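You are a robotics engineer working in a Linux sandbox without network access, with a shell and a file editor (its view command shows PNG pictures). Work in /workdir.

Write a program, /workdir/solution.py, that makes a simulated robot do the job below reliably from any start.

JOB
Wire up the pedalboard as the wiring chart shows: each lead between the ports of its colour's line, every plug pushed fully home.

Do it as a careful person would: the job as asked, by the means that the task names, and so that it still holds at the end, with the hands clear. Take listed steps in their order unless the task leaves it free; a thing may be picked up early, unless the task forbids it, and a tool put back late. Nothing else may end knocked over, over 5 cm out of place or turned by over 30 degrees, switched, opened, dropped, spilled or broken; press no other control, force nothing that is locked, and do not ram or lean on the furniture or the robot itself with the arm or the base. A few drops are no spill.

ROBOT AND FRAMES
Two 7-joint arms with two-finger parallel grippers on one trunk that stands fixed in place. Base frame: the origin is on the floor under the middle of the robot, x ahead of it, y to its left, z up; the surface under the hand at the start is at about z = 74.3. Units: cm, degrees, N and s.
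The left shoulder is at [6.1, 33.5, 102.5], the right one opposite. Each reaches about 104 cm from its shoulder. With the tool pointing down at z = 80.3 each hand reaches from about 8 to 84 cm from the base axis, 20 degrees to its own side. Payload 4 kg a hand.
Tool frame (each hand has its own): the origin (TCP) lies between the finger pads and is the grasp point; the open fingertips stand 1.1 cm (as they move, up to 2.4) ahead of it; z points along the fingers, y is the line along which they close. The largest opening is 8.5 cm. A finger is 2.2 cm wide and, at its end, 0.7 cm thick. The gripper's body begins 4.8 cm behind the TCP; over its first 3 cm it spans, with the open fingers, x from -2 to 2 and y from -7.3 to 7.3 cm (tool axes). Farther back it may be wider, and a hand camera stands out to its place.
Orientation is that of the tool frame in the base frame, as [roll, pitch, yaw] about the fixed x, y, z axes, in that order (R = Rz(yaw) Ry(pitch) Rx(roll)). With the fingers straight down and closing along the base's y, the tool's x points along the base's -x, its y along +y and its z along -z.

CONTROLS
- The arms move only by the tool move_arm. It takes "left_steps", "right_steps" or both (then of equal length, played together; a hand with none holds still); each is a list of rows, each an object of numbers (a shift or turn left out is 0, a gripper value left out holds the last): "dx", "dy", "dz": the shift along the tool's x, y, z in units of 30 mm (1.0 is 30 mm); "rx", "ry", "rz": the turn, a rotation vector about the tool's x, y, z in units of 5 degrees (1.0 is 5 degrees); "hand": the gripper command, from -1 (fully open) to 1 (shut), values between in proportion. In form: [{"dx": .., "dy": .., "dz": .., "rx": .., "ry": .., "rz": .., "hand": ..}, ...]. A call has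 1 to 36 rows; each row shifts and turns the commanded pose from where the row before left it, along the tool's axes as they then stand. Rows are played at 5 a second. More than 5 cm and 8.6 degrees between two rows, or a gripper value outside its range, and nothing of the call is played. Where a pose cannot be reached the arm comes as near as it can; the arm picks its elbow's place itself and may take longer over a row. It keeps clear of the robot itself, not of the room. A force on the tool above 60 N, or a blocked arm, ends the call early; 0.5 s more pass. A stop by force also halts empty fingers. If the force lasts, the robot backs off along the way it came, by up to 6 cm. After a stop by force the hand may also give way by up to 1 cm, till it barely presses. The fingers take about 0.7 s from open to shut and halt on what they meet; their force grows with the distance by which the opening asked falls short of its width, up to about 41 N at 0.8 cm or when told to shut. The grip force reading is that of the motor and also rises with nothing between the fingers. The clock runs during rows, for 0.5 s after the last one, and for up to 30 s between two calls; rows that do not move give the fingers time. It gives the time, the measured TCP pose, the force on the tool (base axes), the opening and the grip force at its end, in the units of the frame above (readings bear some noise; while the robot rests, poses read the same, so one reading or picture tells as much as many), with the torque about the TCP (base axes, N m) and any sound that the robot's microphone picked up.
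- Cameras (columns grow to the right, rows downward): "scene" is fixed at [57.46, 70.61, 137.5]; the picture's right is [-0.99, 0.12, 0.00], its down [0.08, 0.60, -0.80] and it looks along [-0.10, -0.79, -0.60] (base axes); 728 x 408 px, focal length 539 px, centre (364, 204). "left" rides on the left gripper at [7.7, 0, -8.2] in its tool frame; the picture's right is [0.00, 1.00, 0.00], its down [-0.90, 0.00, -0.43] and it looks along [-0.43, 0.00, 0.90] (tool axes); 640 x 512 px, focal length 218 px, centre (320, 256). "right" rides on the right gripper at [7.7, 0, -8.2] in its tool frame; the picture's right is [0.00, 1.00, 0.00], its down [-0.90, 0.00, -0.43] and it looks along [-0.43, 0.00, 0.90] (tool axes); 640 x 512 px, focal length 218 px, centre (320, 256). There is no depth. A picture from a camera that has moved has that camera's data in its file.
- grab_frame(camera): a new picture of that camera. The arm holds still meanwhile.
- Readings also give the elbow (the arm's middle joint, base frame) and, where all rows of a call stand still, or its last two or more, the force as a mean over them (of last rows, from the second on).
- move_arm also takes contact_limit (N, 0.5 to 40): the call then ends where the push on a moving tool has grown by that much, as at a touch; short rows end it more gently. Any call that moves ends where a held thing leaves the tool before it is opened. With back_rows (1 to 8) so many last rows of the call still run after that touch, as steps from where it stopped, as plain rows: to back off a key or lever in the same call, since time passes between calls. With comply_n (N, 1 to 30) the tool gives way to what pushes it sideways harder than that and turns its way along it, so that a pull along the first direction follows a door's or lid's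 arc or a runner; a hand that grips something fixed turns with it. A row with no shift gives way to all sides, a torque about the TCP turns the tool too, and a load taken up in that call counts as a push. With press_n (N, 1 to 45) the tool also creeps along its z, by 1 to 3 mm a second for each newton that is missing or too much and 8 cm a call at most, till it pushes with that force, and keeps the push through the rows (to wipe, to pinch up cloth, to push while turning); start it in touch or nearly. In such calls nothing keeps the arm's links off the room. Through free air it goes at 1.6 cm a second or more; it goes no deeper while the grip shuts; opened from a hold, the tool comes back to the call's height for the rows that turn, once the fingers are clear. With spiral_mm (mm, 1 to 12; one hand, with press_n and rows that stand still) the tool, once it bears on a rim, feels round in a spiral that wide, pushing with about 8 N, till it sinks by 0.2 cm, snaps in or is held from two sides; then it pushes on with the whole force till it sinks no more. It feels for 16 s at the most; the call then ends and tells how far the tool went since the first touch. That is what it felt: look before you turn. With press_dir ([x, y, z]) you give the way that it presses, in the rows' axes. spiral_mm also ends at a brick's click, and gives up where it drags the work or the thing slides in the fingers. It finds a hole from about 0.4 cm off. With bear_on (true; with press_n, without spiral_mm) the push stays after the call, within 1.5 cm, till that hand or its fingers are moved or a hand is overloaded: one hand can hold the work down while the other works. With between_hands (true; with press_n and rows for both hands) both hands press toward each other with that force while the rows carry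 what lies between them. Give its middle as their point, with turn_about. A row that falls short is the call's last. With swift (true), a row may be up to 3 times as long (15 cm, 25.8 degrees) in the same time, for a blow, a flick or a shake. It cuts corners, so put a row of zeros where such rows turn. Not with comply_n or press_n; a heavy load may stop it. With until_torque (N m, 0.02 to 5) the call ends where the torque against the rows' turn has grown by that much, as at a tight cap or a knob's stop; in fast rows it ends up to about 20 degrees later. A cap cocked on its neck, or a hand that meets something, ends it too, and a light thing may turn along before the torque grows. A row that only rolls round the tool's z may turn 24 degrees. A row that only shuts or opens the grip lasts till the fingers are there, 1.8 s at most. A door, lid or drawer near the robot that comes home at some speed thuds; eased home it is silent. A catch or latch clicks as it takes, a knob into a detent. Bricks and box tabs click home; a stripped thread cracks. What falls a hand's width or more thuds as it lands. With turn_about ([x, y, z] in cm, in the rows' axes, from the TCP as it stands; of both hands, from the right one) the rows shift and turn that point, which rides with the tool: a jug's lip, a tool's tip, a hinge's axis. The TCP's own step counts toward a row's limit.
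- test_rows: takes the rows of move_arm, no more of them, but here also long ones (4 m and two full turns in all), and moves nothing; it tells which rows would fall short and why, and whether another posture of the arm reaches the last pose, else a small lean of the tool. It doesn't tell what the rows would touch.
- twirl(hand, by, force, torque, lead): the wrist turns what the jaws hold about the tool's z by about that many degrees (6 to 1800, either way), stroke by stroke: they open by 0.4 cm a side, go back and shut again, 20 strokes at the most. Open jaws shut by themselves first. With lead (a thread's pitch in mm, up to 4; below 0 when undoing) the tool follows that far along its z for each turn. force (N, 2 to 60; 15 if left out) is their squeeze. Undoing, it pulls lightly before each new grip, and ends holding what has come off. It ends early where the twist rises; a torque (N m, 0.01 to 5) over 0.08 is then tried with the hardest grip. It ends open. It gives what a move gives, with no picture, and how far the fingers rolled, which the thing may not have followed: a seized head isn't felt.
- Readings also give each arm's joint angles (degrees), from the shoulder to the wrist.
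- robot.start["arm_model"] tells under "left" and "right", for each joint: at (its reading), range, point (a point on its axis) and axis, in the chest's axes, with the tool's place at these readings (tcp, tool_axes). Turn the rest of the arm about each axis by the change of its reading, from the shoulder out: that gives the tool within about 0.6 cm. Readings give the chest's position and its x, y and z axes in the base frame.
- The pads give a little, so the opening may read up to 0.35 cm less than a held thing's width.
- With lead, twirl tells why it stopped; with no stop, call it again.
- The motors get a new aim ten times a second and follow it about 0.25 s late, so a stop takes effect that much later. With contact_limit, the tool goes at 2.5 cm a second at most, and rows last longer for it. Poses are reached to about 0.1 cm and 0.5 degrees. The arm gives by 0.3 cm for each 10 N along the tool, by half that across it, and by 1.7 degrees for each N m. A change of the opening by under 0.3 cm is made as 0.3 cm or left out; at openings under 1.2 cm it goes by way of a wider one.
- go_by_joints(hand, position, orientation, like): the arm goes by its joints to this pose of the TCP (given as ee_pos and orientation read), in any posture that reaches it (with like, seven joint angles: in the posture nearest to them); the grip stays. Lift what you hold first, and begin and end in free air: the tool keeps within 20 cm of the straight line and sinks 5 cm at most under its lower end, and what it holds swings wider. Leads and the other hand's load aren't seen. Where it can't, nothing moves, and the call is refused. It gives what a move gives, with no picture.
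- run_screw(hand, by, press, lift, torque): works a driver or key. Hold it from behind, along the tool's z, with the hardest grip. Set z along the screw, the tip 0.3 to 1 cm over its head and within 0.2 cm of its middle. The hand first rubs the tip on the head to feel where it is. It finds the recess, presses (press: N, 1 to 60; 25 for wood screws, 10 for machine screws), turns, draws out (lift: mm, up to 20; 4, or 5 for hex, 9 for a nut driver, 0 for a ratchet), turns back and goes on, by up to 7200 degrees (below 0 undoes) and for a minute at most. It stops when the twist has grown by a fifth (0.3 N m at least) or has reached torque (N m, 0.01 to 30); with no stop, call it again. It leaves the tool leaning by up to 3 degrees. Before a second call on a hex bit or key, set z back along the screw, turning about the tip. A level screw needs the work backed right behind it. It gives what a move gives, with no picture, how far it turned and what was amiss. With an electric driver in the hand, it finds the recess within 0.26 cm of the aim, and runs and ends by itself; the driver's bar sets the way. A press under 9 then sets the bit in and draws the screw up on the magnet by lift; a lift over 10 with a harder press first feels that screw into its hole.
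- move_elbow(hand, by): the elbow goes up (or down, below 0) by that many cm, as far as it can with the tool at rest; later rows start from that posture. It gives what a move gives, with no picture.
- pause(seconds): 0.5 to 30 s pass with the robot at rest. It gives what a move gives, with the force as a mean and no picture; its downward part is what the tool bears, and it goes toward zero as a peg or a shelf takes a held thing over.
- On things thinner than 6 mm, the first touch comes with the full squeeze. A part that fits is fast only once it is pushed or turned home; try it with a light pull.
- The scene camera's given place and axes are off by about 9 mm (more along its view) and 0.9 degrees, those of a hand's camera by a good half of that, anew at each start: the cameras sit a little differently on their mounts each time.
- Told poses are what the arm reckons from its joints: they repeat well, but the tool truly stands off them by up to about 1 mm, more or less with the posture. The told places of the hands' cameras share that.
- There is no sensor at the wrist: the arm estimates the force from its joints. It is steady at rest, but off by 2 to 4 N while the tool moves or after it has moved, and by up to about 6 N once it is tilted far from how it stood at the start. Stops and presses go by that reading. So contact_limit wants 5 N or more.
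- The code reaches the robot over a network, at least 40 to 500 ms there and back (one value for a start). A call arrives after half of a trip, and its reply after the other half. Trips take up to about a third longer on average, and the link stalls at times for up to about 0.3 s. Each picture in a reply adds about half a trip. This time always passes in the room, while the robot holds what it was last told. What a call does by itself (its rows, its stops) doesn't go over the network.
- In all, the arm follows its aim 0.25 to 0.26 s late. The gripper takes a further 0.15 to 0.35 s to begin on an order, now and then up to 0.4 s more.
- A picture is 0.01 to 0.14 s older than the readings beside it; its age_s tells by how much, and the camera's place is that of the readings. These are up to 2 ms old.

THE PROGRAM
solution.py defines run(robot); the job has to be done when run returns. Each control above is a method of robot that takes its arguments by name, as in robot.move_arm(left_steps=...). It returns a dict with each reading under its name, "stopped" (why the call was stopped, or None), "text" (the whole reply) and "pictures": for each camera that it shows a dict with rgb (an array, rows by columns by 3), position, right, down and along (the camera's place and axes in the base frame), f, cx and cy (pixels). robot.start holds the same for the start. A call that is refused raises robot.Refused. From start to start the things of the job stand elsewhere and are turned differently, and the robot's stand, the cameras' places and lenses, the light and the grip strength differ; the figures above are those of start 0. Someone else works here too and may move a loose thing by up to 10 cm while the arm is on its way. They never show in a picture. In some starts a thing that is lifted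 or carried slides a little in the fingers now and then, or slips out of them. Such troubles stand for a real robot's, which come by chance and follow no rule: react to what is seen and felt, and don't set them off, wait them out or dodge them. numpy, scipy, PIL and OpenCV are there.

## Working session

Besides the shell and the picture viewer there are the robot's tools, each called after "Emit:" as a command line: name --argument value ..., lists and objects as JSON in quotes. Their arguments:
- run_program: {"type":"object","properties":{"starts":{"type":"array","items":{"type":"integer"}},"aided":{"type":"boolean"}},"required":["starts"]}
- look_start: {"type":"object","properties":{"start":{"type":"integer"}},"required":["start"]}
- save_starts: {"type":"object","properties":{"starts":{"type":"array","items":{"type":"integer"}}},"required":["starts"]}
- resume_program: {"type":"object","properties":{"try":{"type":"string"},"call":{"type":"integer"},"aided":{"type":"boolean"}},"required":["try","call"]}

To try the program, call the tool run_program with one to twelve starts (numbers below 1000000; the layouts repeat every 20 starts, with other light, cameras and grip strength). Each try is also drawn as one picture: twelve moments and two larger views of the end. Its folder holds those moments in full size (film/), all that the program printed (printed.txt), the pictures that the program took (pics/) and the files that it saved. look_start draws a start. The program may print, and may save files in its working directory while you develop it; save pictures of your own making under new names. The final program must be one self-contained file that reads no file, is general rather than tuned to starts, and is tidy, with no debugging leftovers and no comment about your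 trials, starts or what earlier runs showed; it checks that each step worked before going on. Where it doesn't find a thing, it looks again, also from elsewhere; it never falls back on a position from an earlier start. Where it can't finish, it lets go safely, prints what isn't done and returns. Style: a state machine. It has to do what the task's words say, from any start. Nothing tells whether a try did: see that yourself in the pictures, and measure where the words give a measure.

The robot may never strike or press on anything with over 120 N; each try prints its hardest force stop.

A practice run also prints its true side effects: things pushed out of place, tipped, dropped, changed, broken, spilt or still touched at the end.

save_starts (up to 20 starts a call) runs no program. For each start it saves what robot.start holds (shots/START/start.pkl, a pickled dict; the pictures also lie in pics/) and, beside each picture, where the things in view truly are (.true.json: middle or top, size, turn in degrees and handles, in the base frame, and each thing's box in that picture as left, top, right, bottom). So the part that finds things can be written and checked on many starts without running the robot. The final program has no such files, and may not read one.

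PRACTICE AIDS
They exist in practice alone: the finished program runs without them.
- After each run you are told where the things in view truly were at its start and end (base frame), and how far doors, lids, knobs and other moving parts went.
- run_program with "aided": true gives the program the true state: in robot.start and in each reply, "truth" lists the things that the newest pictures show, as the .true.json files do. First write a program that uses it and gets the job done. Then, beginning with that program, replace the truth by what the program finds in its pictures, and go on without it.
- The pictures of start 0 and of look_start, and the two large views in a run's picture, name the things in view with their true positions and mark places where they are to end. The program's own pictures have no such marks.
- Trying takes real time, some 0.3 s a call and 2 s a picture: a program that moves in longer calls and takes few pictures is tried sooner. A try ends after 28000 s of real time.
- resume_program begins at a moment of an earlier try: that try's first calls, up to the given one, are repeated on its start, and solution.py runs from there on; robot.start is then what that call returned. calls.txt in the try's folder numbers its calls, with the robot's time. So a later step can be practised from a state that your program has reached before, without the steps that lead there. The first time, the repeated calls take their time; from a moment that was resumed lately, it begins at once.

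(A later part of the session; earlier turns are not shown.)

```bash
cd /workdir && ls && wc -l src/*.py dev/*.py && cat src/10_base.py src/20_arm.py
```

```text
__pycache__
dev
pics
runs
shots
solution.py
src
start0
  194 src/10_base.py
  125 src/20_arm.py
   91 src/30_board.py
  192 src/40_leads.py
  154 src/50_plan.py
  458 src/60_job.py
   23 dev/a1.py
    9 dev/a10.py
   28 dev/a2.py
   16 dev/a3.py
    8 dev/a4.py
   18 dev/a5.py
   13 dev/a6.py
    7 dev/a7.py
   11 dev/a8.py
   12 dev/a9.py
   90 dev/base.py
   13 dev/crop.py
   15 dev/e1.py
   24 dev/e2.py
   41 dev/e3.py
   49 dev/lib.py
    4 dev/o.py
   27 dev/res.py
   17 dev/show.py
   41 dev/tail.py
   25 dev/util.py
 1705 total
"""Wire a pedalboard as its chart shows.  Units: cm, degrees, N."""
from collections import Counter
from dataclasses import astuple, dataclass, replace
from functools import cached_property

import cv2
import numpy as np
from scipy import ndimage
from scipy.optimize import least_squares
from scipy.spatial import cKDTree
from scipy.spatial.transform import Rotation

UP = np.array([0.0, 0.0, 1.0])
SIDE = {"left": 1.0, "right": -1.0}
SURFACE = 74.3          # rough height of the table, only for the first look

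# The pedalboard in its own frame: x into the devices' fronts, y to the left, z up from the ports.
PORTS = {"POWER 1": 21.7, "POWER 2": 17.3, "FUZZ IN": 11.0, "FUZZ DC": 7.0, "FUZZ OUT": 3.0,
         "ECHO IN": -3.0, "ECHO DC": -7.0, "ECHO OUT": -11.0, "AMP INPUT": -18.8, "AMP PHONES": -24.8}
PORT_HEIGHT = 4.5       # over the table
DEVICE_TOP = 2.3

TABLE_GREY = 130.0      # pictures are balanced so that the table has this level
HUES = {"red": (-2.0, 16.0, 0.55), "yellow": (50.0, 16.0, 0.55), "green": (135.0, 40.0, 0.42)}  # hue, room, saturation
COLOURS = (*HUES, "white")


class Trouble(Exception):
    """A step did not work out; the state machine decides how to go on."""


# ---------------------------------------------------------------- geometry

def unit(v):
    return np.asarray(v, float) / np.linalg.norm(v)


def direction(heading, pitch=0.0):
    h, p = np.radians([heading, pitch])
    return np.array([np.cos(h) * np.cos(p), np.sin(h) * np.cos(p), np.sin(p)])


def heading_of(v):
    return float(np.degrees(np.arctan2(v[1], v[0])))


def wrap(angle):
    return (angle + 180.0) % 360.0 - 180.0


FINGERS_DOWN = np.diag([-1.0, 1.0, -1.0])


@dataclass(frozen=True)
class Pose:
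    """A tool pose.  Upright, its camera looks along `heading`; `lean` swings the fingers
    forward and `roll` swings them to the left."""
    pos: np.ndarray
    heading: float = 0.0
    lean: float = 0.0
    roll: float = 0.0

    @staticmethod
    def of(pos, axes):
        heading, pitch, roll = Rotation.from_matrix(axes @ FINGERS_DOWN).as_euler("ZYX", degrees=True)
        return Pose(np.array(pos, float), heading, -pitch, roll)

    @cached_property
    def axes(self):
        turn = Rotation.from_euler("ZYX", [self.heading, -self.lean, self.roll], degrees=True)
        return turn.as_matrix() @ FINGERS_DOWN

    def shifted(self, by):
        return replace(self, pos=self.pos + by)

    def at_height(self, z):
        return replace(self, pos=np.array([self.pos[0], self.pos[1], z]))

    def toward(self, other, share):
        mix = [a + share * (b - a) for a, b in zip(astuple(self), astuple(other))]
        return Pose(*mix)

    def to_base(self, points):
        return self.pos + np.asarray(points) @ self.axes.T

    def to_tool(self, points):
        return (np.asarray(points) - self.pos) @ self.axes


def angle_between(a, b):
    return np.degrees(Rotation.from_matrix(a.axes.T @ b.axes).magnitude())


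@dataclass(frozen=True)
class Board:
    """The pedalboard's frame."""
    origin: np.ndarray
    yaw: float

    @cached_property
    def axes(self):
        return np.column_stack([direction(self.yaw), direction(self.yaw + 90), UP])

    @property
    def table(self):
        return self.origin[2] - PORT_HEIGHT

    def to_base(self, points):
        return self.origin + np.asarray(points, float) @ self.axes.T

    def to_board(self, points):
        return (np.asarray(points) - self.origin) @ self.axes

    def port(self, name):
        return self.to_base([0.0, PORTS[name], 0.0])


class View:
    """One picture.  `mount` corrects the camera's told place: a shift and a turn in its own axes.
    `grey` is the colour in which this camera shows the table."""

    def __init__(self, picture, mount=np.zeros(6), grey=TABLE_GREY):
        self.picture, self.masks = picture, {}
        self.rgb = np.asarray(picture["rgb"], np.float32) * np.float32(TABLE_GREY / grey)
        self.f = picture["f"]
        self.centre = np.array([picture["cx"], picture["cy"]]) - 0.5
        self.remount(mount)

    def remount(self, mount):
        told = np.column_stack([self.picture[k] for k in ("right", "down", "along")])
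        self.eye = self.picture["position"] + told @ mount[:3]
        self.axes = told @ Rotation.from_rotvec(mount[3:], degrees=True).as_matrix()
        return self

    def project(self, points):
        local = (np.asarray(points) - self.eye) @ self.axes
        depth = local[..., 2:]
        return np.where(depth > 1.0, self.centre + self.f * local[..., :2] / np.maximum(depth, 1.0), -1e4)

    def on_plane(self, pixels, point, normal):
        flat = (np.asarray(pixels) - self.centre) / self.f
        rays = np.concatenate([flat, np.ones_like(flat[..., :1])], -1) @ self.axes.T
        return self.eye + rays * (((point - self.eye) @ normal) / (rays @ normal))[..., None]

    def shows(self, points):
        """Whether the points lie in the part of the picture that the fingers leave free."""
        pixels = self.project(points)
        return ((pixels > 3.0) & (pixels < self.centre * [2.0, 1.04] - 3.0)).all(axis=-1)

    def mask(self, colour):
        """How much each pixel looks like a lead of this colour: about 0 on the table, 1 on the lead."""
        if colour not in self.masks:
            top, low = self.rgb.max(axis=2), self.rgb.min(axis=2)
            saturation = (top - low) / (top + 20.0)
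            if colour == "black":
                mask = np.clip((0.75 - top / TABLE_GREY) / 0.35, 0.0, 1.0)
            elif colour == "white":
                mask = np.log((low + 5.0) / (TABLE_GREY + 5.0)) / 0.4 - np.clip(saturation - 0.12, 0.0, None) * 6.0
                mask = np.clip(mask, -1.0, 1.5)
            else:
                hue, width, full = HUES[colour]
                off = np.abs(wrap(hue_and_saturation(self.rgb)[0] - hue))
                mask = np.clip((saturation - 0.1) / (full - 0.1), 0.0, 1.0) * np.clip((width - off) / 6.0, 0.0, 1.0)
            self.masks[colour] = mask.astype(np.float32)
        return self.masks[colour]

    def cords(self, colour):
        """Like the mask, but white counts only where it stands out from its surroundings."""
        if colour != "white":
            return self.mask(colour)
        if "ridges" not in self.masks:
            mask = self.mask(colour)
            around = cv2.medianBlur(np.uint8(100.0 * (mask + 1.0)), 45) / 100.0 - 1.0
            self.masks["ridges"] = np.float32(np.minimum(mask - around, mask + 0.3))
        return self.masks["ridges"]

    def sample(self, points, image=None):
        """The picture's values at a grid of points in space; zero outside it."""
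        return resample(self.rgb if image is None else image, self.project(points))


def resample(image, pixels):
    pixels = pixels.astype(np.float32)
    return cv2.remap(image, pixels[..., 0], pixels[..., 1], cv2.INTER_LINEAR)


def grid(origin, row_axis, col_axis, rows, cols):
    return origin + rows[:, None, None] * row_axis + cols[None, :, None] * col_axis


def hue_and_saturation(rgb):
    hsv = cv2.cvtColor(np.ascontiguousarray(rgb, np.float32) / 255.0, cv2.COLOR_RGB2HSV)
    return hsv[..., 0], hsv[..., 1] * (hsv[..., 2] > 0.14)


# ---------------------------------------------------------------- arms

UPPER_ARM, FOREARM, WRIST_TO_TCP = 42.1, 31.5, 31.0
FULL_GAP = 8.5


class Arm:
    """One arm with its gripper and camera.  `aim` follows the pose that it was last told to hold."""

    def __init__(self, robot, name):
        self.robot, self.name, self.side = robot, name, SIDE[name]
        self.reply = robot.start
        self.mount, self.grey = np.zeros(6), TABLE_GREY
        self.shoulder = np.add(robot.start["chest position"], robot.start["arm_model"][name]["point"][1])
        self.aim = self.pose
        self.heard = []

    def read(self, what):
        return self.reply[f"{self.name}_{what}"]

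    @property
    def pose(self):
        axes = Rotation.from_euler("xyz", self.read("orientation"), degrees=True).as_matrix()
        pose = Pose.of(self.read("ee_pos"), axes)
        return replace(pose, heading=self.unwrap(pose.heading))

    @property
    def gap(self):
        return self.read("finger_gap")

    @property
    def force(self):
        return np.array(self.read("force"))

    def unwrap(self, heading):
        """The last joint turns outward from straight ahead; give the heading on that side of its stop."""
        return wrap(heading - 100.0 * self.side) + 100.0 * self.side

    def slack(self, pose):
        """How well the pose can be held with the elbow up; below 0 it cannot."""
        span = pose.pos - WRIST_TO_TCP * pose.axes[:, 2] - self.shoulder
        length = np.linalg.norm(span)
        stretch = min(UPPER_ARM + FOREARM - 2.0 - length, length - 23.5)
        if stretch < 0:
            return stretch
        along = (length ** 2 + FOREARM ** 2 - UPPER_ARM ** 2) / (2 * length)
        swing = np.degrees(np.arctan2(0.7 * np.sqrt(FOREARM ** 2 - along ** 2), along))
        twist = self.side * (self.unwrap(pose.heading) - heading_of(span))
        return min(stretch, (twist + swing - 8.0) / 3.0, (325.0 - twist) / 3.0)

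    def cramped(self, pose):
        """Whether the wrist would be too near the shoulder."""
        return np.linalg.norm(pose.pos - WRIST_TO_TCP * pose.axes[:, 2] - self.shoulder) < 25.0

    @property
    def twisted(self):
        """Whether the shoulder has swung over into a posture that soon meets a joint's stop."""
        joints = self.read("joint angles")
        return abs(joints[0]) > 110.0 or abs(joints[2]) > 110.0 or joints[1] < 0.0

    def park(self):
        """Rise, then go to the robot's own side, which also puts the joints in their usual posture."""
        here = self.aim
        self.move(Pose(here.at_height(max(here.pos[2], SURFACE + 22.0)).pos, here.heading),
                  Pose(np.array([np.clip(here.pos[0], 40.0, 48.0), here.pos[1], SURFACE + 30.0]), here.heading))
        side = self.side
        self.call("go_by_joints", hand=self.name, position=[40.0, 55.0 * side, SURFACE + 30.0],
                  orientation=[180.0, 0.0, wrap(180.0 + 60.0 * side)],
                  like=[-40.0 * side, 18.0, 10.0 * side, 90.0, -3.0 * side, 72.0, 150.0 - 28.0 * side])
        self.aim = self.pose

    def call(self, control, **arguments):
        self.reply = getattr(self.robot, control)(**arguments)
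        if self.reply.get("heard"):
            self.heard.append(str(self.reply["heard"]))
        return self.reply["stopped"]

    def play(self, rows, **options):
        return self.call("move_arm", **{f"{self.name}_steps": rows}, **options)

    def path(self, goals, step, turn=7.8):
        """Poses from the present aim through the goals, in straight lines."""
        path = [self.aim]
        for goal in goals:
            start, goal = path[-1], replace(goal, heading=self.unwrap(goal.heading))
            angle = np.linalg.norm([goal.heading - start.heading, goal.lean - start.lean, goal.roll - start.roll])
            count = int(np.ceil(max(np.linalg.norm(goal.pos - start.pos) / step, angle / turn, 1) - 1e-6))
            path += [start.toward(goal, (k + 1) / count) for k in range(count)]
        return path

    def move(self, *goals, step=4.5, gap=None, **options):
        """Go through the poses; gives the reason if the move was stopped."""
        path = self.path(goals, step)
        rows = [self.row(a, b) for a, b in zip(path, path[1:])]
        if gap is not None:
            rows[0]["hand"] = self.opening(gap)
        for first in range(0, len(rows), 36):
            stopped = self.play(rows[first:first + 36], **options)
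            if stopped:
                self.aim = self.pose
                return stopped
        self.aim, there = path[-1], self.pose
        give = 0.04 * np.linalg.norm(self.force)
        if np.linalg.norm(there.pos - self.aim.pos) > 0.3 + give or angle_between(there, self.aim) > 1.0 + 4 * give:
            self.aim = there
            return "fell short"
        return None

    @staticmethod
    def row(start, goal):
        shift = start.to_tool(goal.pos) / 3.0
        turn = Rotation.from_matrix(start.axes.T @ goal.axes).as_rotvec(degrees=True) / 5.0
        return dict(zip(("dx", "dy", "dz", "rx", "ry", "rz"), map(float, [*shift, *turn])))

    @staticmethod
    def opening(gap):
        return float(np.clip(1.0 - 2.0 * gap / FULL_GAP, -1.0, 1.0))

    def set_gap(self, gap):
        self.play([{"hand": self.opening(gap)}])

    def look(self):
        return View(self.robot.grab_frame(camera=self.name)["pictures"][self.name], self.mount, self.grey)
```

```bash
cd /workdir && cat src/30_board.py src/40_leads.py
```

```text
# ---------------------------------------------------------------- finding the board

def rough_board(views):
    """Find the orange and the blue pedal side by side, seen from above."""
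    xs, ys = np.arange(15.0, 100.0, 0.5), np.arange(-60.0, 60.0, 0.5)
    points = grid((SURFACE + PORT_HEIGHT + DEVICE_TOP) * UP, np.eye(3)[0], np.eye(3)[1], xs, ys)
    best = (0.0, None)
    for view in views:
        hue, saturation = hue_and_saturation(view.sample(points))
        orange = ((hue > 10) & (hue < 32) & (saturation > 0.62)).astype(np.float32)
        blue = ((hue > 200) & (hue < 240) & (saturation > 0.4)).astype(np.float32)
        offsets = grid(np.zeros(3), np.eye(3)[0], np.eye(3)[1], *[np.arange(-20.0, 20.1, 0.5)] * 2)
        for yaw in range(-45, 46, 2):
            local = Board(np.zeros(3), yaw).to_board(offsets)
            fits = []
            for mask, middle in ((orange, PORTS["FUZZ DC"]), (blue, PORTS["ECHO DC"])):
                outside = np.maximum(np.abs(local[..., 0] - 4.0) - 5.0, np.abs(local[..., 1] - middle) - 5.9)
                top, rim = outside < 0, (outside > 0) & (outside < 4.0)
                fits.append(cv2.filter2D(mask, -1, (top / top.sum() - rim / rim.sum()).astype(np.float32)))
            score = np.minimum(*fits) + 0.5 * np.maximum(*fits) * (np.minimum(*fits) > 0.3)
            if score.max() > best[0]:
                place = points[np.unravel_index(score.argmax(), score.shape)]
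                best = (score.max(), Board(place - DEVICE_TOP * UP, float(yaw)))
    return best


FACE_CELL = 0.06


def dark_spots(view, board):
    """Pixels of the round dark spots on the devices' fronts."""
    zs, ys = np.arange(-4.5, 4.5, FACE_CELL), np.arange(-33.0, 30.0, FACE_CELL)
    points = grid(board.origin, UP, board.axes[:, 1], zs, ys)
    grey = cv2.GaussianBlur(view.sample(points).max(axis=2), (0, 0), 0.07 / FACE_CELL)
    radius = int(round(0.58 / FACE_CELL))
    reach = np.hypot(*np.mgrid[-radius:radius + 1, -radius:radius + 1])
    around = cv2.erode(grey, (np.abs(reach - radius + 0.5) < 0.7).astype(np.uint8))
    depth = (around - cv2.GaussianBlur(grey, (0, 0), 0.1 / FACE_CELL)) / (around + 15.0)
    peaks = (depth > 0.12) & (depth == ndimage.maximum_filter(depth, 2 * radius + 1))
    rows, cols = np.mgrid[-radius:radius + 1, -radius:radius + 1]
    spots = []
    for place in np.argwhere(peaks).astype(float):
        rim = around[int(place[0]), int(place[1])]
        for _ in range(3):
            patch = cv2.getRectSubPix(grey, reach.shape, (place[1], place[0]))
            span = max(rim - patch.min(), 1.0)
            weight = np.clip((rim - patch) / span - 0.2, 1e-6, 0.45) * (reach < radius - 1)
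            place += np.array([(weight * rows).sum(), (weight * cols).sum()]) / weight.sum()
        spots.append(board.to_base([0.0, ys[0] + place[1] * FACE_CELL, zs[0] + place[0] * FACE_CELL]))
    return view.project(np.reshape(spots, (-1, 3)))


def match_ports(view, board, span):
    """Shift the board by up to `span` till its row of ports lies on dark spots: port -> pixel."""
    spots = dark_spots(view, board)
    if len(spots) < 4:
        return {}
    tree = cKDTree(spots)
    ys = np.array(list(PORTS.values()))
    best = np.zeros(4)
    for reach, count, limit in ((span, 15, 7.0), (span / 4.0, 9, 3.0)):
        steps = np.linspace(-reach, reach, count)
        tries = best + np.stack(np.meshgrid(steps[::2], steps, steps / 2.0, steps[::2] / 35.0), -1).reshape(-1, 4)
        x, y, z, slant = tries.T[:, :, None]
        local = np.stack([x + slant * ys, y + ys, z + 0.0 * ys], -1)
        miss, nearest = tree.query(view.project(board.to_base(local)), distance_upper_bound=limit)
        k = np.argmin((np.minimum(miss, limit) ** 2).sum(axis=1))
        best = tries[k]
    found = {name: spots[spot] for name, spot, off in zip(PORTS, nearest[k], miss[k]) if off < 2.5}
    return found if len(found) >= 4 else {}


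def fit_board(board, sightings):
    """Fit the board's place and each camera's mount to sightings: (hand, view, port -> pixel)."""
    hands = list(SIDE)

    def unpack(p):
        return Board(board.origin + p[:3], board.yaw + p[3]), dict(zip(hands, p[4:16].reshape(2, 6)))

    def errors(p):
        trial, mounts = unpack(p)
        parts = [p[4:16] / 0.5, p[16:] / 0.04]
        for (hand, view, ports), wobble in zip(sightings, p[16:].reshape(-1, 3)):
            points = trial.to_base([[0.0, PORTS[name], 0.0] for name in ports]) + wobble
            parts.append((view.remount(mounts[hand]).project(points) - list(ports.values())).ravel() / 0.35)
        return np.concatenate(parts)

    fit = least_squares(errors, np.zeros(16 + 3 * len(sightings)), loss="soft_l1", f_scale=1.5)
    return *unpack(fit.x), 0.35 * np.median(np.abs(errors(fit.x)[len(fit.x) - 4:]))



# ---------------------------------------------------------------- finding the plugs

@dataclass(frozen=True)
class Kind:
    """The measures of one kind of lead."""
    radius: float       # of a plug's body
    body: float         # its length
    pin: float
    cord: float         # radius
    length: float       # of the cord
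    hold: float         # how far behind the body's front the pads' middle belongs


JACK = Kind(radius=0.65, body=3.7, pin=3.0, cord=0.28, length=33.0, hold=2.45)
BARREL = Kind(radius=0.55, body=2.65, pin=0.9, cord=0.19, length=40.0, hold=1.6)
BOOT = 0.95             # the black sleeve between body and cord


@dataclass(frozen=True)
class Plug:
    colour: str
    kind: Kind
    front: np.ndarray   # where the pin leaves the body
    axis: np.ndarray
    score: float = 0.0

    def point(self, behind):
        return self.front - np.multiply.outer(behind, self.axis)

    @property
    def middle(self):
        return self.point(self.kind.body / 2.0)

    @property
    def tail(self):
        return self.point(self.kind.body + BOOT)


def table_grey(view, board):
    points = board.to_base(grid(-PORT_HEIGHT * UP, np.eye(3)[0], np.eye(3)[1],
                                np.arange(-28.0, -4.0), np.arange(-28.0, 24.0)))
    return np.median(view.sample(points, np.float32(view.picture["rgb"]))[view.shows(points)], axis=0)


def outline_scores(view, plug, middles, axes, slack):
    """How well each pose of the plug lies on the edges in the picture, give or take `slack`:
    marks up to 1 for its sides, its front, its back, its boot and its filling."""
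    kind, half = plug.kind, plug.kind.body / 2.0
    rays = middles - view.eye
    distance = np.linalg.norm(rays, axis=1, keepdims=True)
    across = np.cross(axes, rays / distance)
    sine = np.maximum(np.linalg.norm(across, axis=1, keepdims=True), 0.3)
    slant = (axes * rays).sum(axis=1, keepdims=True) / distance / sine
    pixel = distance / view.f
    wide = np.maximum(slack, 0.7 * pixel)
    long = np.minimum(wide / sine, 0.45)
    radius, end = kind.radius + 0.4 * pixel, half + 0.5 * pixel / sine      # blur makes the body look larger

    def values(along, side, colour=plug.colour):
        along, side = np.broadcast_arrays(along, side)
        points = middles[:, None] + along[..., None] * axes[:, None] + side[..., None] * (across / sine)[:, None]
        return view.sample(points, view.mask(colour))

    def step(inner, outer):
        return np.clip(inner - outer, -0.3, 1.0).mean(axis=1)

    along, sign = np.tile(np.linspace(0.3 - half, half - 0.3, 5), 2), np.repeat([-1.0, 1.0], 5)
    sides = step(values(along, sign * (radius - wide)), values(along, sign * (radius + wide)))
    edge, side = end + 0.7 * kind.radius * np.abs(slant), np.array([-0.65, 0.65]) * kind.radius
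    front = step(values(edge - long, side), values(edge + long, side))
    edge, side = -end + slant * np.where(slant > 0, 0.4, kind.radius), np.array([-0.15, 0.0, 0.15])
    back = step(values(edge + long, side), values(edge - long, side))
    edge = -half - BOOT + 0.25 * slant
    boot = step(values(edge - long, side / 2.0), values(edge + long, side / 2.0))
    boot = (boot + values(edge + 0.35, side / 2.0, "black").mean(axis=1)) / 2.0
    filling = np.clip(values(along, sign * 0.15 + 0.0 * wide) * 1.5 + 0.5 * (plug.colour == "white"), 0.0, 1.0)
    return np.stack([sides, front, back, boot, filling.mean(axis=1)], axis=1)


OUTLINE_WEIGHTS = np.array([0.4, 0.12, 0.18, 0.2, 0.1])


def fit_plug(views, plug, spread, rounds=7, slack=0.3):
    """Move the plug onto its outline in the views.  `spread` gives the room to search in:
    along it, across it, in height (cm), in heading and in pitch (degrees)."""
    random = np.random.default_rng(0)
    frame = np.array([unit(plug.axis * [1, 1, 0]), unit(np.cross(UP, plug.axis)), UP])
    angles = np.array([heading_of(plug.axis), np.degrees(np.arcsin(plug.axis[2]))])

    def poses(tries):
        return plug.middle + tries[:, :3] @ frame, direction(*(angles + tries[:, 3:]).T).T

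    mean, cover = np.zeros(5), np.diag(np.square(spread) + 1e-9)
    for _ in range(rounds):
        tries = mean + random.standard_normal((160, 5)) @ np.linalg.cholesky(cover).T
        tries[0] = mean
        scores = sum(outline_scores(view, plug, *poses(tries), slack) for view in views) @ OUTLINE_WEIGHTS
        best = tries[np.argsort(scores - 0.002 * len(views) * np.abs(angles[1] + tries[:, 4]))[-16:]]
        mean, cover, slack = best.mean(axis=0), 1.3 * np.cov(best.T) + 0.15 * cover, 0.7 * slack
    middle, axis = poses(mean[None])
    marks = np.mean([outline_scores(view, plug, middle, axis, 0.18)[0] for view in views], axis=0)
    score = min(marks @ OUTLINE_WEIGHTS, 0.3 + 1.2 * marks[[0, 2, 3, 4]].min())
    return replace(plug, front=middle[0] + axis[0] * plug.kind.body / 2.0, axis=axis[0], score=float(score))


def plug_guesses(view, colour, kind, height, middle, size):
    """Likely poses of level plugs at this height, in a rectangle of the table."""
    cell = 0.15
    points = grid(np.array([*middle[:2], height]), np.eye(3)[0], np.eye(3)[1],
                  *[np.arange(-half, half, cell) for half in size])
    mask = cv2.GaussianBlur(view.sample(points, view.mask(colour)), (0, 0), 0.8)
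    reach = np.hypot(*np.mgrid[-9:10, -9:10]) * cell
    core = cv2.erode(mask, (reach < 0.65 * kind.radius).astype(np.uint8))
    thick = cv2.GaussianBlur(core, (0, 0), 2.5) - np.minimum(ndimage.uniform_filter(mask, 35), 1.0)
    peaks = (thick > 0.12) & (thick == ndimage.maximum_filter(thick, 9)) & view.shows(points)
    places = points[peaks][np.argsort(-thick[peaks])[:14]]
    axes = np.repeat(direction(np.arange(0.0, 360.0, 10.0), np.zeros(36)).T, 9, axis=0)
    shifts = np.tile(np.linspace(-1.2, 1.2, 9), 36)[:, None] * axes
    guesses = []
    for place in places:
        plug = Plug(colour, kind, place, axes[0])
        scores = outline_scores(view, plug, place + shifts, axes, 0.3) @ OUTLINE_WEIGHTS
        k = scores.argmax()
        if scores[k] > 0.4:
            guesses.append(Plug(colour, kind, place + shifts[k] + axes[k] * kind.body / 2.0, axes[k], scores[k]))
    return guesses


def find_plugs(views, colour, kind, table, middle, size):
    """The plugs of one colour that the views agree on, best first."""
    level, found = table + kind.radius, []
    for first in views:
        for guess in plug_guesses(first, colour, kind, level, middle, size):
            seen = [view for view in views if view.shows(guess.point(np.array([0.0, kind.body + BOOT]))).all()]
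            if not seen:
                continue
            lifts = np.arange(0.0, 6.0 if len(seen) > 1 else 0.1, 0.2)
            shifts = np.outer(lifts / (first.eye[2] - level), first.eye - guess.middle)
            axes = np.tile(guess.axis, (len(lifts), 1))
            scores = sum(outline_scores(view, guess, guess.middle + shifts, axes, 0.3) for view in seen)
            guess = replace(guess, front=guess.front + shifts[(scores @ OUTLINE_WEIGHTS - 0.02 * lifts).argmax()])
            if all(np.linalg.norm(guess.middle - other.middle) > 0.5 or other.score < 0.7 for other in found):
                depth = float(len(seen) > 1)
                found.append(fit_plug(seen, guess, [0.25, 0.15, 0.2 * depth, 5.0, 6.0 * depth]))
    plugs = []
    for plug in sorted(found, key=lambda plug: -plug.score):
        if all(np.linalg.norm(plug.middle - other.middle) > 1.0 for other in plugs):
            plugs.append(plug)
    return plugs


def trace_cord(view, colour, start, heading, length):
    """Follow a cord over the table from a point on it: its course in steps of 1 cm."""
    image = cv2.GaussianBlur(np.clip(view.cords(colour), 0.0, 1.0), (0, 0), 1.0)
    turns = np.array([-24.0, -12.0, -5.0, 0.0, 5.0, 12.0, 24.0])
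    paths = (start + np.outer([-0.3, 0.0, 0.3], direction(heading + 90.0)))[:, None]
    headings, scores, best = np.full(3, heading), np.zeros(3), (0.0, paths[1])
    for _ in range(int(length)):
        parent = np.repeat(np.arange(len(paths)), len(turns))
        turn = np.tile(turns, len(paths))
        headings = headings[parent] + turn
        steps = direction(headings, 0.0 * headings).T
        points = paths[parent, -1][:, None] + np.array([0.5, 1.0])[:, None] * steps[:, None]
        scores = scores[parent] + view.sample(points, image).mean(axis=1) - 0.25 - (turn / 60.0) ** 2
        order = np.argsort(-scores)
        cells = np.round(np.column_stack([points[order, 1, :2] / 0.15, headings[order] / 8.0]))
        keep = order[np.sort(np.unique(cells, axis=0, return_index=True)[1])[:80]]
        paths = np.concatenate([paths[parent[keep]], points[keep, 1:]], axis=1)
        headings, scores = headings[keep], scores[keep]
        if scores[0] > best[0]:
            best = (scores[0], paths[0])
    return best[1]


def cord_piece(colour, kind, point, axis):
    """A place on a cord, described like a plug so that it can be taken like one."""
    return Plug(colour, replace(kind, radius=kind.cord, body=0.0, pin=0.0, hold=0.0), point, unit(axis))


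def fit_cord(views, piece):
    """Move a piece of cord sideways, up and round till it lies on the cord in every view."""
    side, lift, turn = [part.ravel() for part in np.meshgrid(
        np.arange(-1.5, 1.5, 0.05), np.arange(0.0, 1.3, 0.15), np.arange(-24.0, 25.0, 4.0))]
    middles = piece.front + np.outer(side, unit(np.cross(UP, piece.axis))) + np.outer(lift, UP)
    axes = direction(heading_of(piece.axis) + turn, 0.0 * turn).T
    points = middles[:, None] + np.linspace(-1.3, 1.3, 7)[:, None] * axes[:, None]
    images = [cv2.GaussianBlur(np.clip(view.cords(piece.colour), 0.0, 1.0), (0, 0), 1.5) for view in views]
    scores = np.mean([view.sample(points, image).mean(axis=1) for view, image in zip(views, images)], axis=0)
    k = np.argmax(scores - 0.03 * lift - 0.02 * np.abs(side))
    return replace(piece, front=middles[k], axis=axes[k], score=float(scores[k]))
```

```bash
cd /workdir && cat src/50_plan.py
```

```text
# ---------------------------------------------------------------- room for the hand

FINGERTIP = 2.39        # ahead of the TCP while the fingers are nearly shut

# What stands on the pedalboard, in its frame: x from, x to, y from, y to, top.
SOLIDS = [(-1.2, 11.0, -31.0, 26.4, -1.9), (0.0, 10.0, -12.8, 24.0, 2.4), (1.9, 10.0, -12.8, 12.9, 4.0),
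          (0.0, 10.0, -28.6, -15.2, 7.5), (2.0, 10.0, -28.6, -15.2, 9.8)]


def hand_outline(gap):
    """Points on the outside of the gripper and its camera, in the tool frame."""
    half = gap / 2.0
    heights = np.arange(0.0, 12.1, 0.35)
    widths = np.interp(heights, [0.0, 0.7, 3.8, 4.6, 9.2, 12.0],
                       [half + 0.7, half + 1.3, half + 1.3, half + 3.1, 6.25 + 0.19 * gap, 4.0])
    depths = np.interp(heights, [0.0, 5.0, 7.2], [1.1, 1.2, 2.0])
    points = [(x * depth, y * width, height) for height, width, depth in zip(heights, widths, depths)
              for x in (-1, 1) for y in (-1, -0.5, 0, 0.5, 1)]
    points += [(x, y, 10.8) for x in (-5.5, -3.5, 6.5, 8.5, 10.0) for y in (-2.0, 2.0)]
    return np.array(points) * [1.0, 1.0, -1.0] + [0.0, 0.0, FINGERTIP]


def clearance(pose, gap, board, seated=()):
    """The distance between the hand and the pedalboard with the plugs that sit in it."""
    boxes = np.array(SOLIDS + [(-5.0, 0.0, PORTS[port] - 0.7, PORTS[port] + 0.7, 0.7) for port in seated])
    x, y, z = board.to_board(pose.to_base(hand_outline(gap))).T[:, :, None]
    outside = np.stack([np.maximum(boxes[:, 0] - x, x - boxes[:, 1]),
                        np.maximum(boxes[:, 2] - y, y - boxes[:, 3]), z - boxes[:, 4]])
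    return (np.linalg.norm(np.maximum(outside, 0.0), axis=0) + np.minimum(outside.max(axis=0), 0.0)).min()


def occupied(views, points, colours):
    """Which of a grid of points lie on a lead in every view that shows them."""
    shown = [view.shows(points) for view in views]
    taken = np.zeros(points.shape[:-1], bool)
    for colour in colours:
        hits = [(view.sample(points, view.cords(colour)) > 0.45) | ~seen for view, seen in zip(views, shown)]
        taken |= np.all(hits, axis=0)
    return taken & np.any(shown, axis=0)


def crowding(views, pose, gap, table, colour, radius):
    """The area (cm2) of other cords where the fingers come down round a thing of this colour and radius."""
    cell = 0.1
    sideways = np.arange(-gap / 2.0 - 0.8, gap / 2.0 + 0.81, cell)
    floor = grid(pose.at_height(table).pos, direction(pose.heading), direction(pose.heading + 90.0),
                 np.arange(-1.2, 1.21, cell), sideways)
    taken = np.zeros(floor.shape[:2], bool)
    for height in (0.25, 0.7, 1.3, 2.0, 3.0, 4.0)[:6 if len(views) > 1 else 1]:
        taken |= occupied(views, floor + height * UP, [other for other in COLOURS if other != colour])
        if height < 1.0:
            taken |= occupied(views, floor + height * UP, [colour]) & (np.abs(sideways) > radius + 0.6)
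    return taken.sum() * cell ** 2


@dataclass(frozen=True)
class Grasp:
    """A way to take a plug or a piece of cord: the hand, its pose with a fingertip on the table, its opening."""
    arm: Arm
    plug: Plug
    pose: Pose
    gap: float

    def held(self, pose=None):
        """The plug in the tool frame, once the fingers have shut at the pose."""
        pose = pose or self.pose
        forward = -np.sign(self.plug.axis @ pose.axes[:, 0])
        return replace(self.plug, front=pose.to_tool(self.plug.front) * [1.0, 0.0, 1.0],
                       axis=np.array([-forward, 0.0, 0.0]))


def grasp_on_table(arm, plug, table, gap, turn, roll):
    """`turn` is 0 with the camera over the cord and 180 with it over the pin."""
    kind = plug.kind
    point = plug.point(kind.hold) * [1.0, 1.0, 0.0] + (table + kind.radius) * UP
    axis = unit(plug.axis * [1.0, 1.0, 0.0])
    pose = Pose(point, arm.unwrap(heading_of(axis) + turn), 0.0, roll)
    past = (kind.radius - (gap / 2.0 + 0.7) * abs(np.sin(np.radians(roll)))) / np.cos(np.radians(roll))
    level = replace(plug, front=point + kind.hold * axis, axis=axis)
    return Grasp(arm, level, pose.shifted((past - FINGERTIP) * pose.axes[:, 2]), gap)


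def holding_pose(held, front, axis, roll=0.0):
    """The tool pose that puts the held plug's front and axis there."""
    axes = Pose(front, heading_of(axis) + (0.0 if held.axis[0] < 0 else 180.0), 0.0, roll).axes
    axes = Rotation.align_vectors([axis], [axes @ held.axis])[0].as_matrix() @ axes
    return Pose.of(front - axes @ held.front, axes)


def plugging_roll(arm, held, board, port, seated):
    """The least roll with which this hand can push the held plug into the port, or None."""
    for roll in (0.0, 8.0, -8.0, 15.0, -15.0, 22.0, -22.0):
        pose = holding_pose(held, board.port(port), board.axes[:, 0], roll)
        if arm.slack(pose) > 1.0 and clearance(pose, 2.0 * held.kind.radius + 0.7, board, seated) > 0.2:
            return roll
    return None


# The part of the table on which plugs are laid down, in the pedalboard's frame: x from, x to, y from, y to.
WORK_AREA = (-29.0, -7.5, -33.0, 24.0)
LOOP_DEPTH = 19.0       # how far a lead that is plugged in at both ends stands out from the devices


class Room:
    """How much room to spare a plug of one colour would have at each place of the table."""
    CELL = 0.25

    def __init__(self, views, board, colour, loops):
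        """`loops` are the pairs of ports of the leads that are or will be in the way."""
        self.board = board
        self.corner = np.array([-45.0, -50.0])
        local = grid(np.array([*self.corner, -PORT_HEIGHT]), np.eye(3)[0], np.eye(3)[1],
                     np.arange(0.0, 50.0, self.CELL), np.arange(0.0, 95.0, self.CELL))
        x, y = local[..., 0], local[..., 1]
        others = [other for other in COLOURS if other != colour]
        taken = np.any([occupied(views, board.to_base(local) + height * UP, others)
                        for height in (0.25, 0.7, 1.3, 2.0, 3.0)], axis=0)
        near, far, right, left = WORK_AREA
        taken &= (x > near - 3.0) & (x < -2.0) & (y > right - 1.5) & (y < left + 3.0)
        for ports in loops:
            taken |= (x > 2.0 - LOOP_DEPTH) & (y < PORTS[ports[0]]) & (y > PORTS[ports[1]])
        self.spare = np.minimum.reduce([ndimage.distance_transform_edt(~taken) * self.CELL - 2.2,
                                        x - near, far - x, y - right, left - y])

    def at(self, points):
        cells = (self.board.to_board(points)[..., :2] - self.corner) / self.CELL
        return ndimage.map_coordinates(self.spare, np.moveaxis(cells, -1, 0), order=1, mode="nearest")

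    def spots(self, spacing=1.5):
        near, far, right, left = WORK_AREA
        local = grid(-PORT_HEIGHT * UP, np.eye(3)[0], np.eye(3)[1],
                     np.arange(near, far, spacing), np.arange(right, left, spacing))
        return self.board.to_base(local.reshape(-1, 3))


def dragged(plug, piece, behind, shifts):
    """Where the plug's grip ends up if its cord is taken `behind` cm from it and shifted, and whether
    that can be told: a short, stiff length of cord steers the plug, a long one only pulls it."""
    start = plug.point(plug.kind.hold)
    span = np.linalg.norm((start - piece.front)[:2])
    along = shifts @ piece.axis
    sideways = shifts - np.outer(along, piece.axis)
    size = np.linalg.norm(sideways, axis=1)
    lag = np.minimum(size, min((behind + 2.0) ** 3 / 250.0, 0.7 * (behind + 2.0)))
    steered = start + shifts - sideways * (lag / np.maximum(size, 0.01))[:, None]
    steered -= np.outer(0.6 * lag ** 2 / (behind + 2.0), piece.axis)
    to_plug = (start - piece.front - shifts) * [1.0, 1.0, 0.0]
    distance = np.linalg.norm(to_plug, axis=1)
    pulled = start - np.maximum(distance - span, 0.0)[:, None] * (plug.axis + to_plug / distance[:, None]) / 2.0
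    if behind < 9.0:
        return steered, along < 10.0 - behind
    return pulled, distance > span
```

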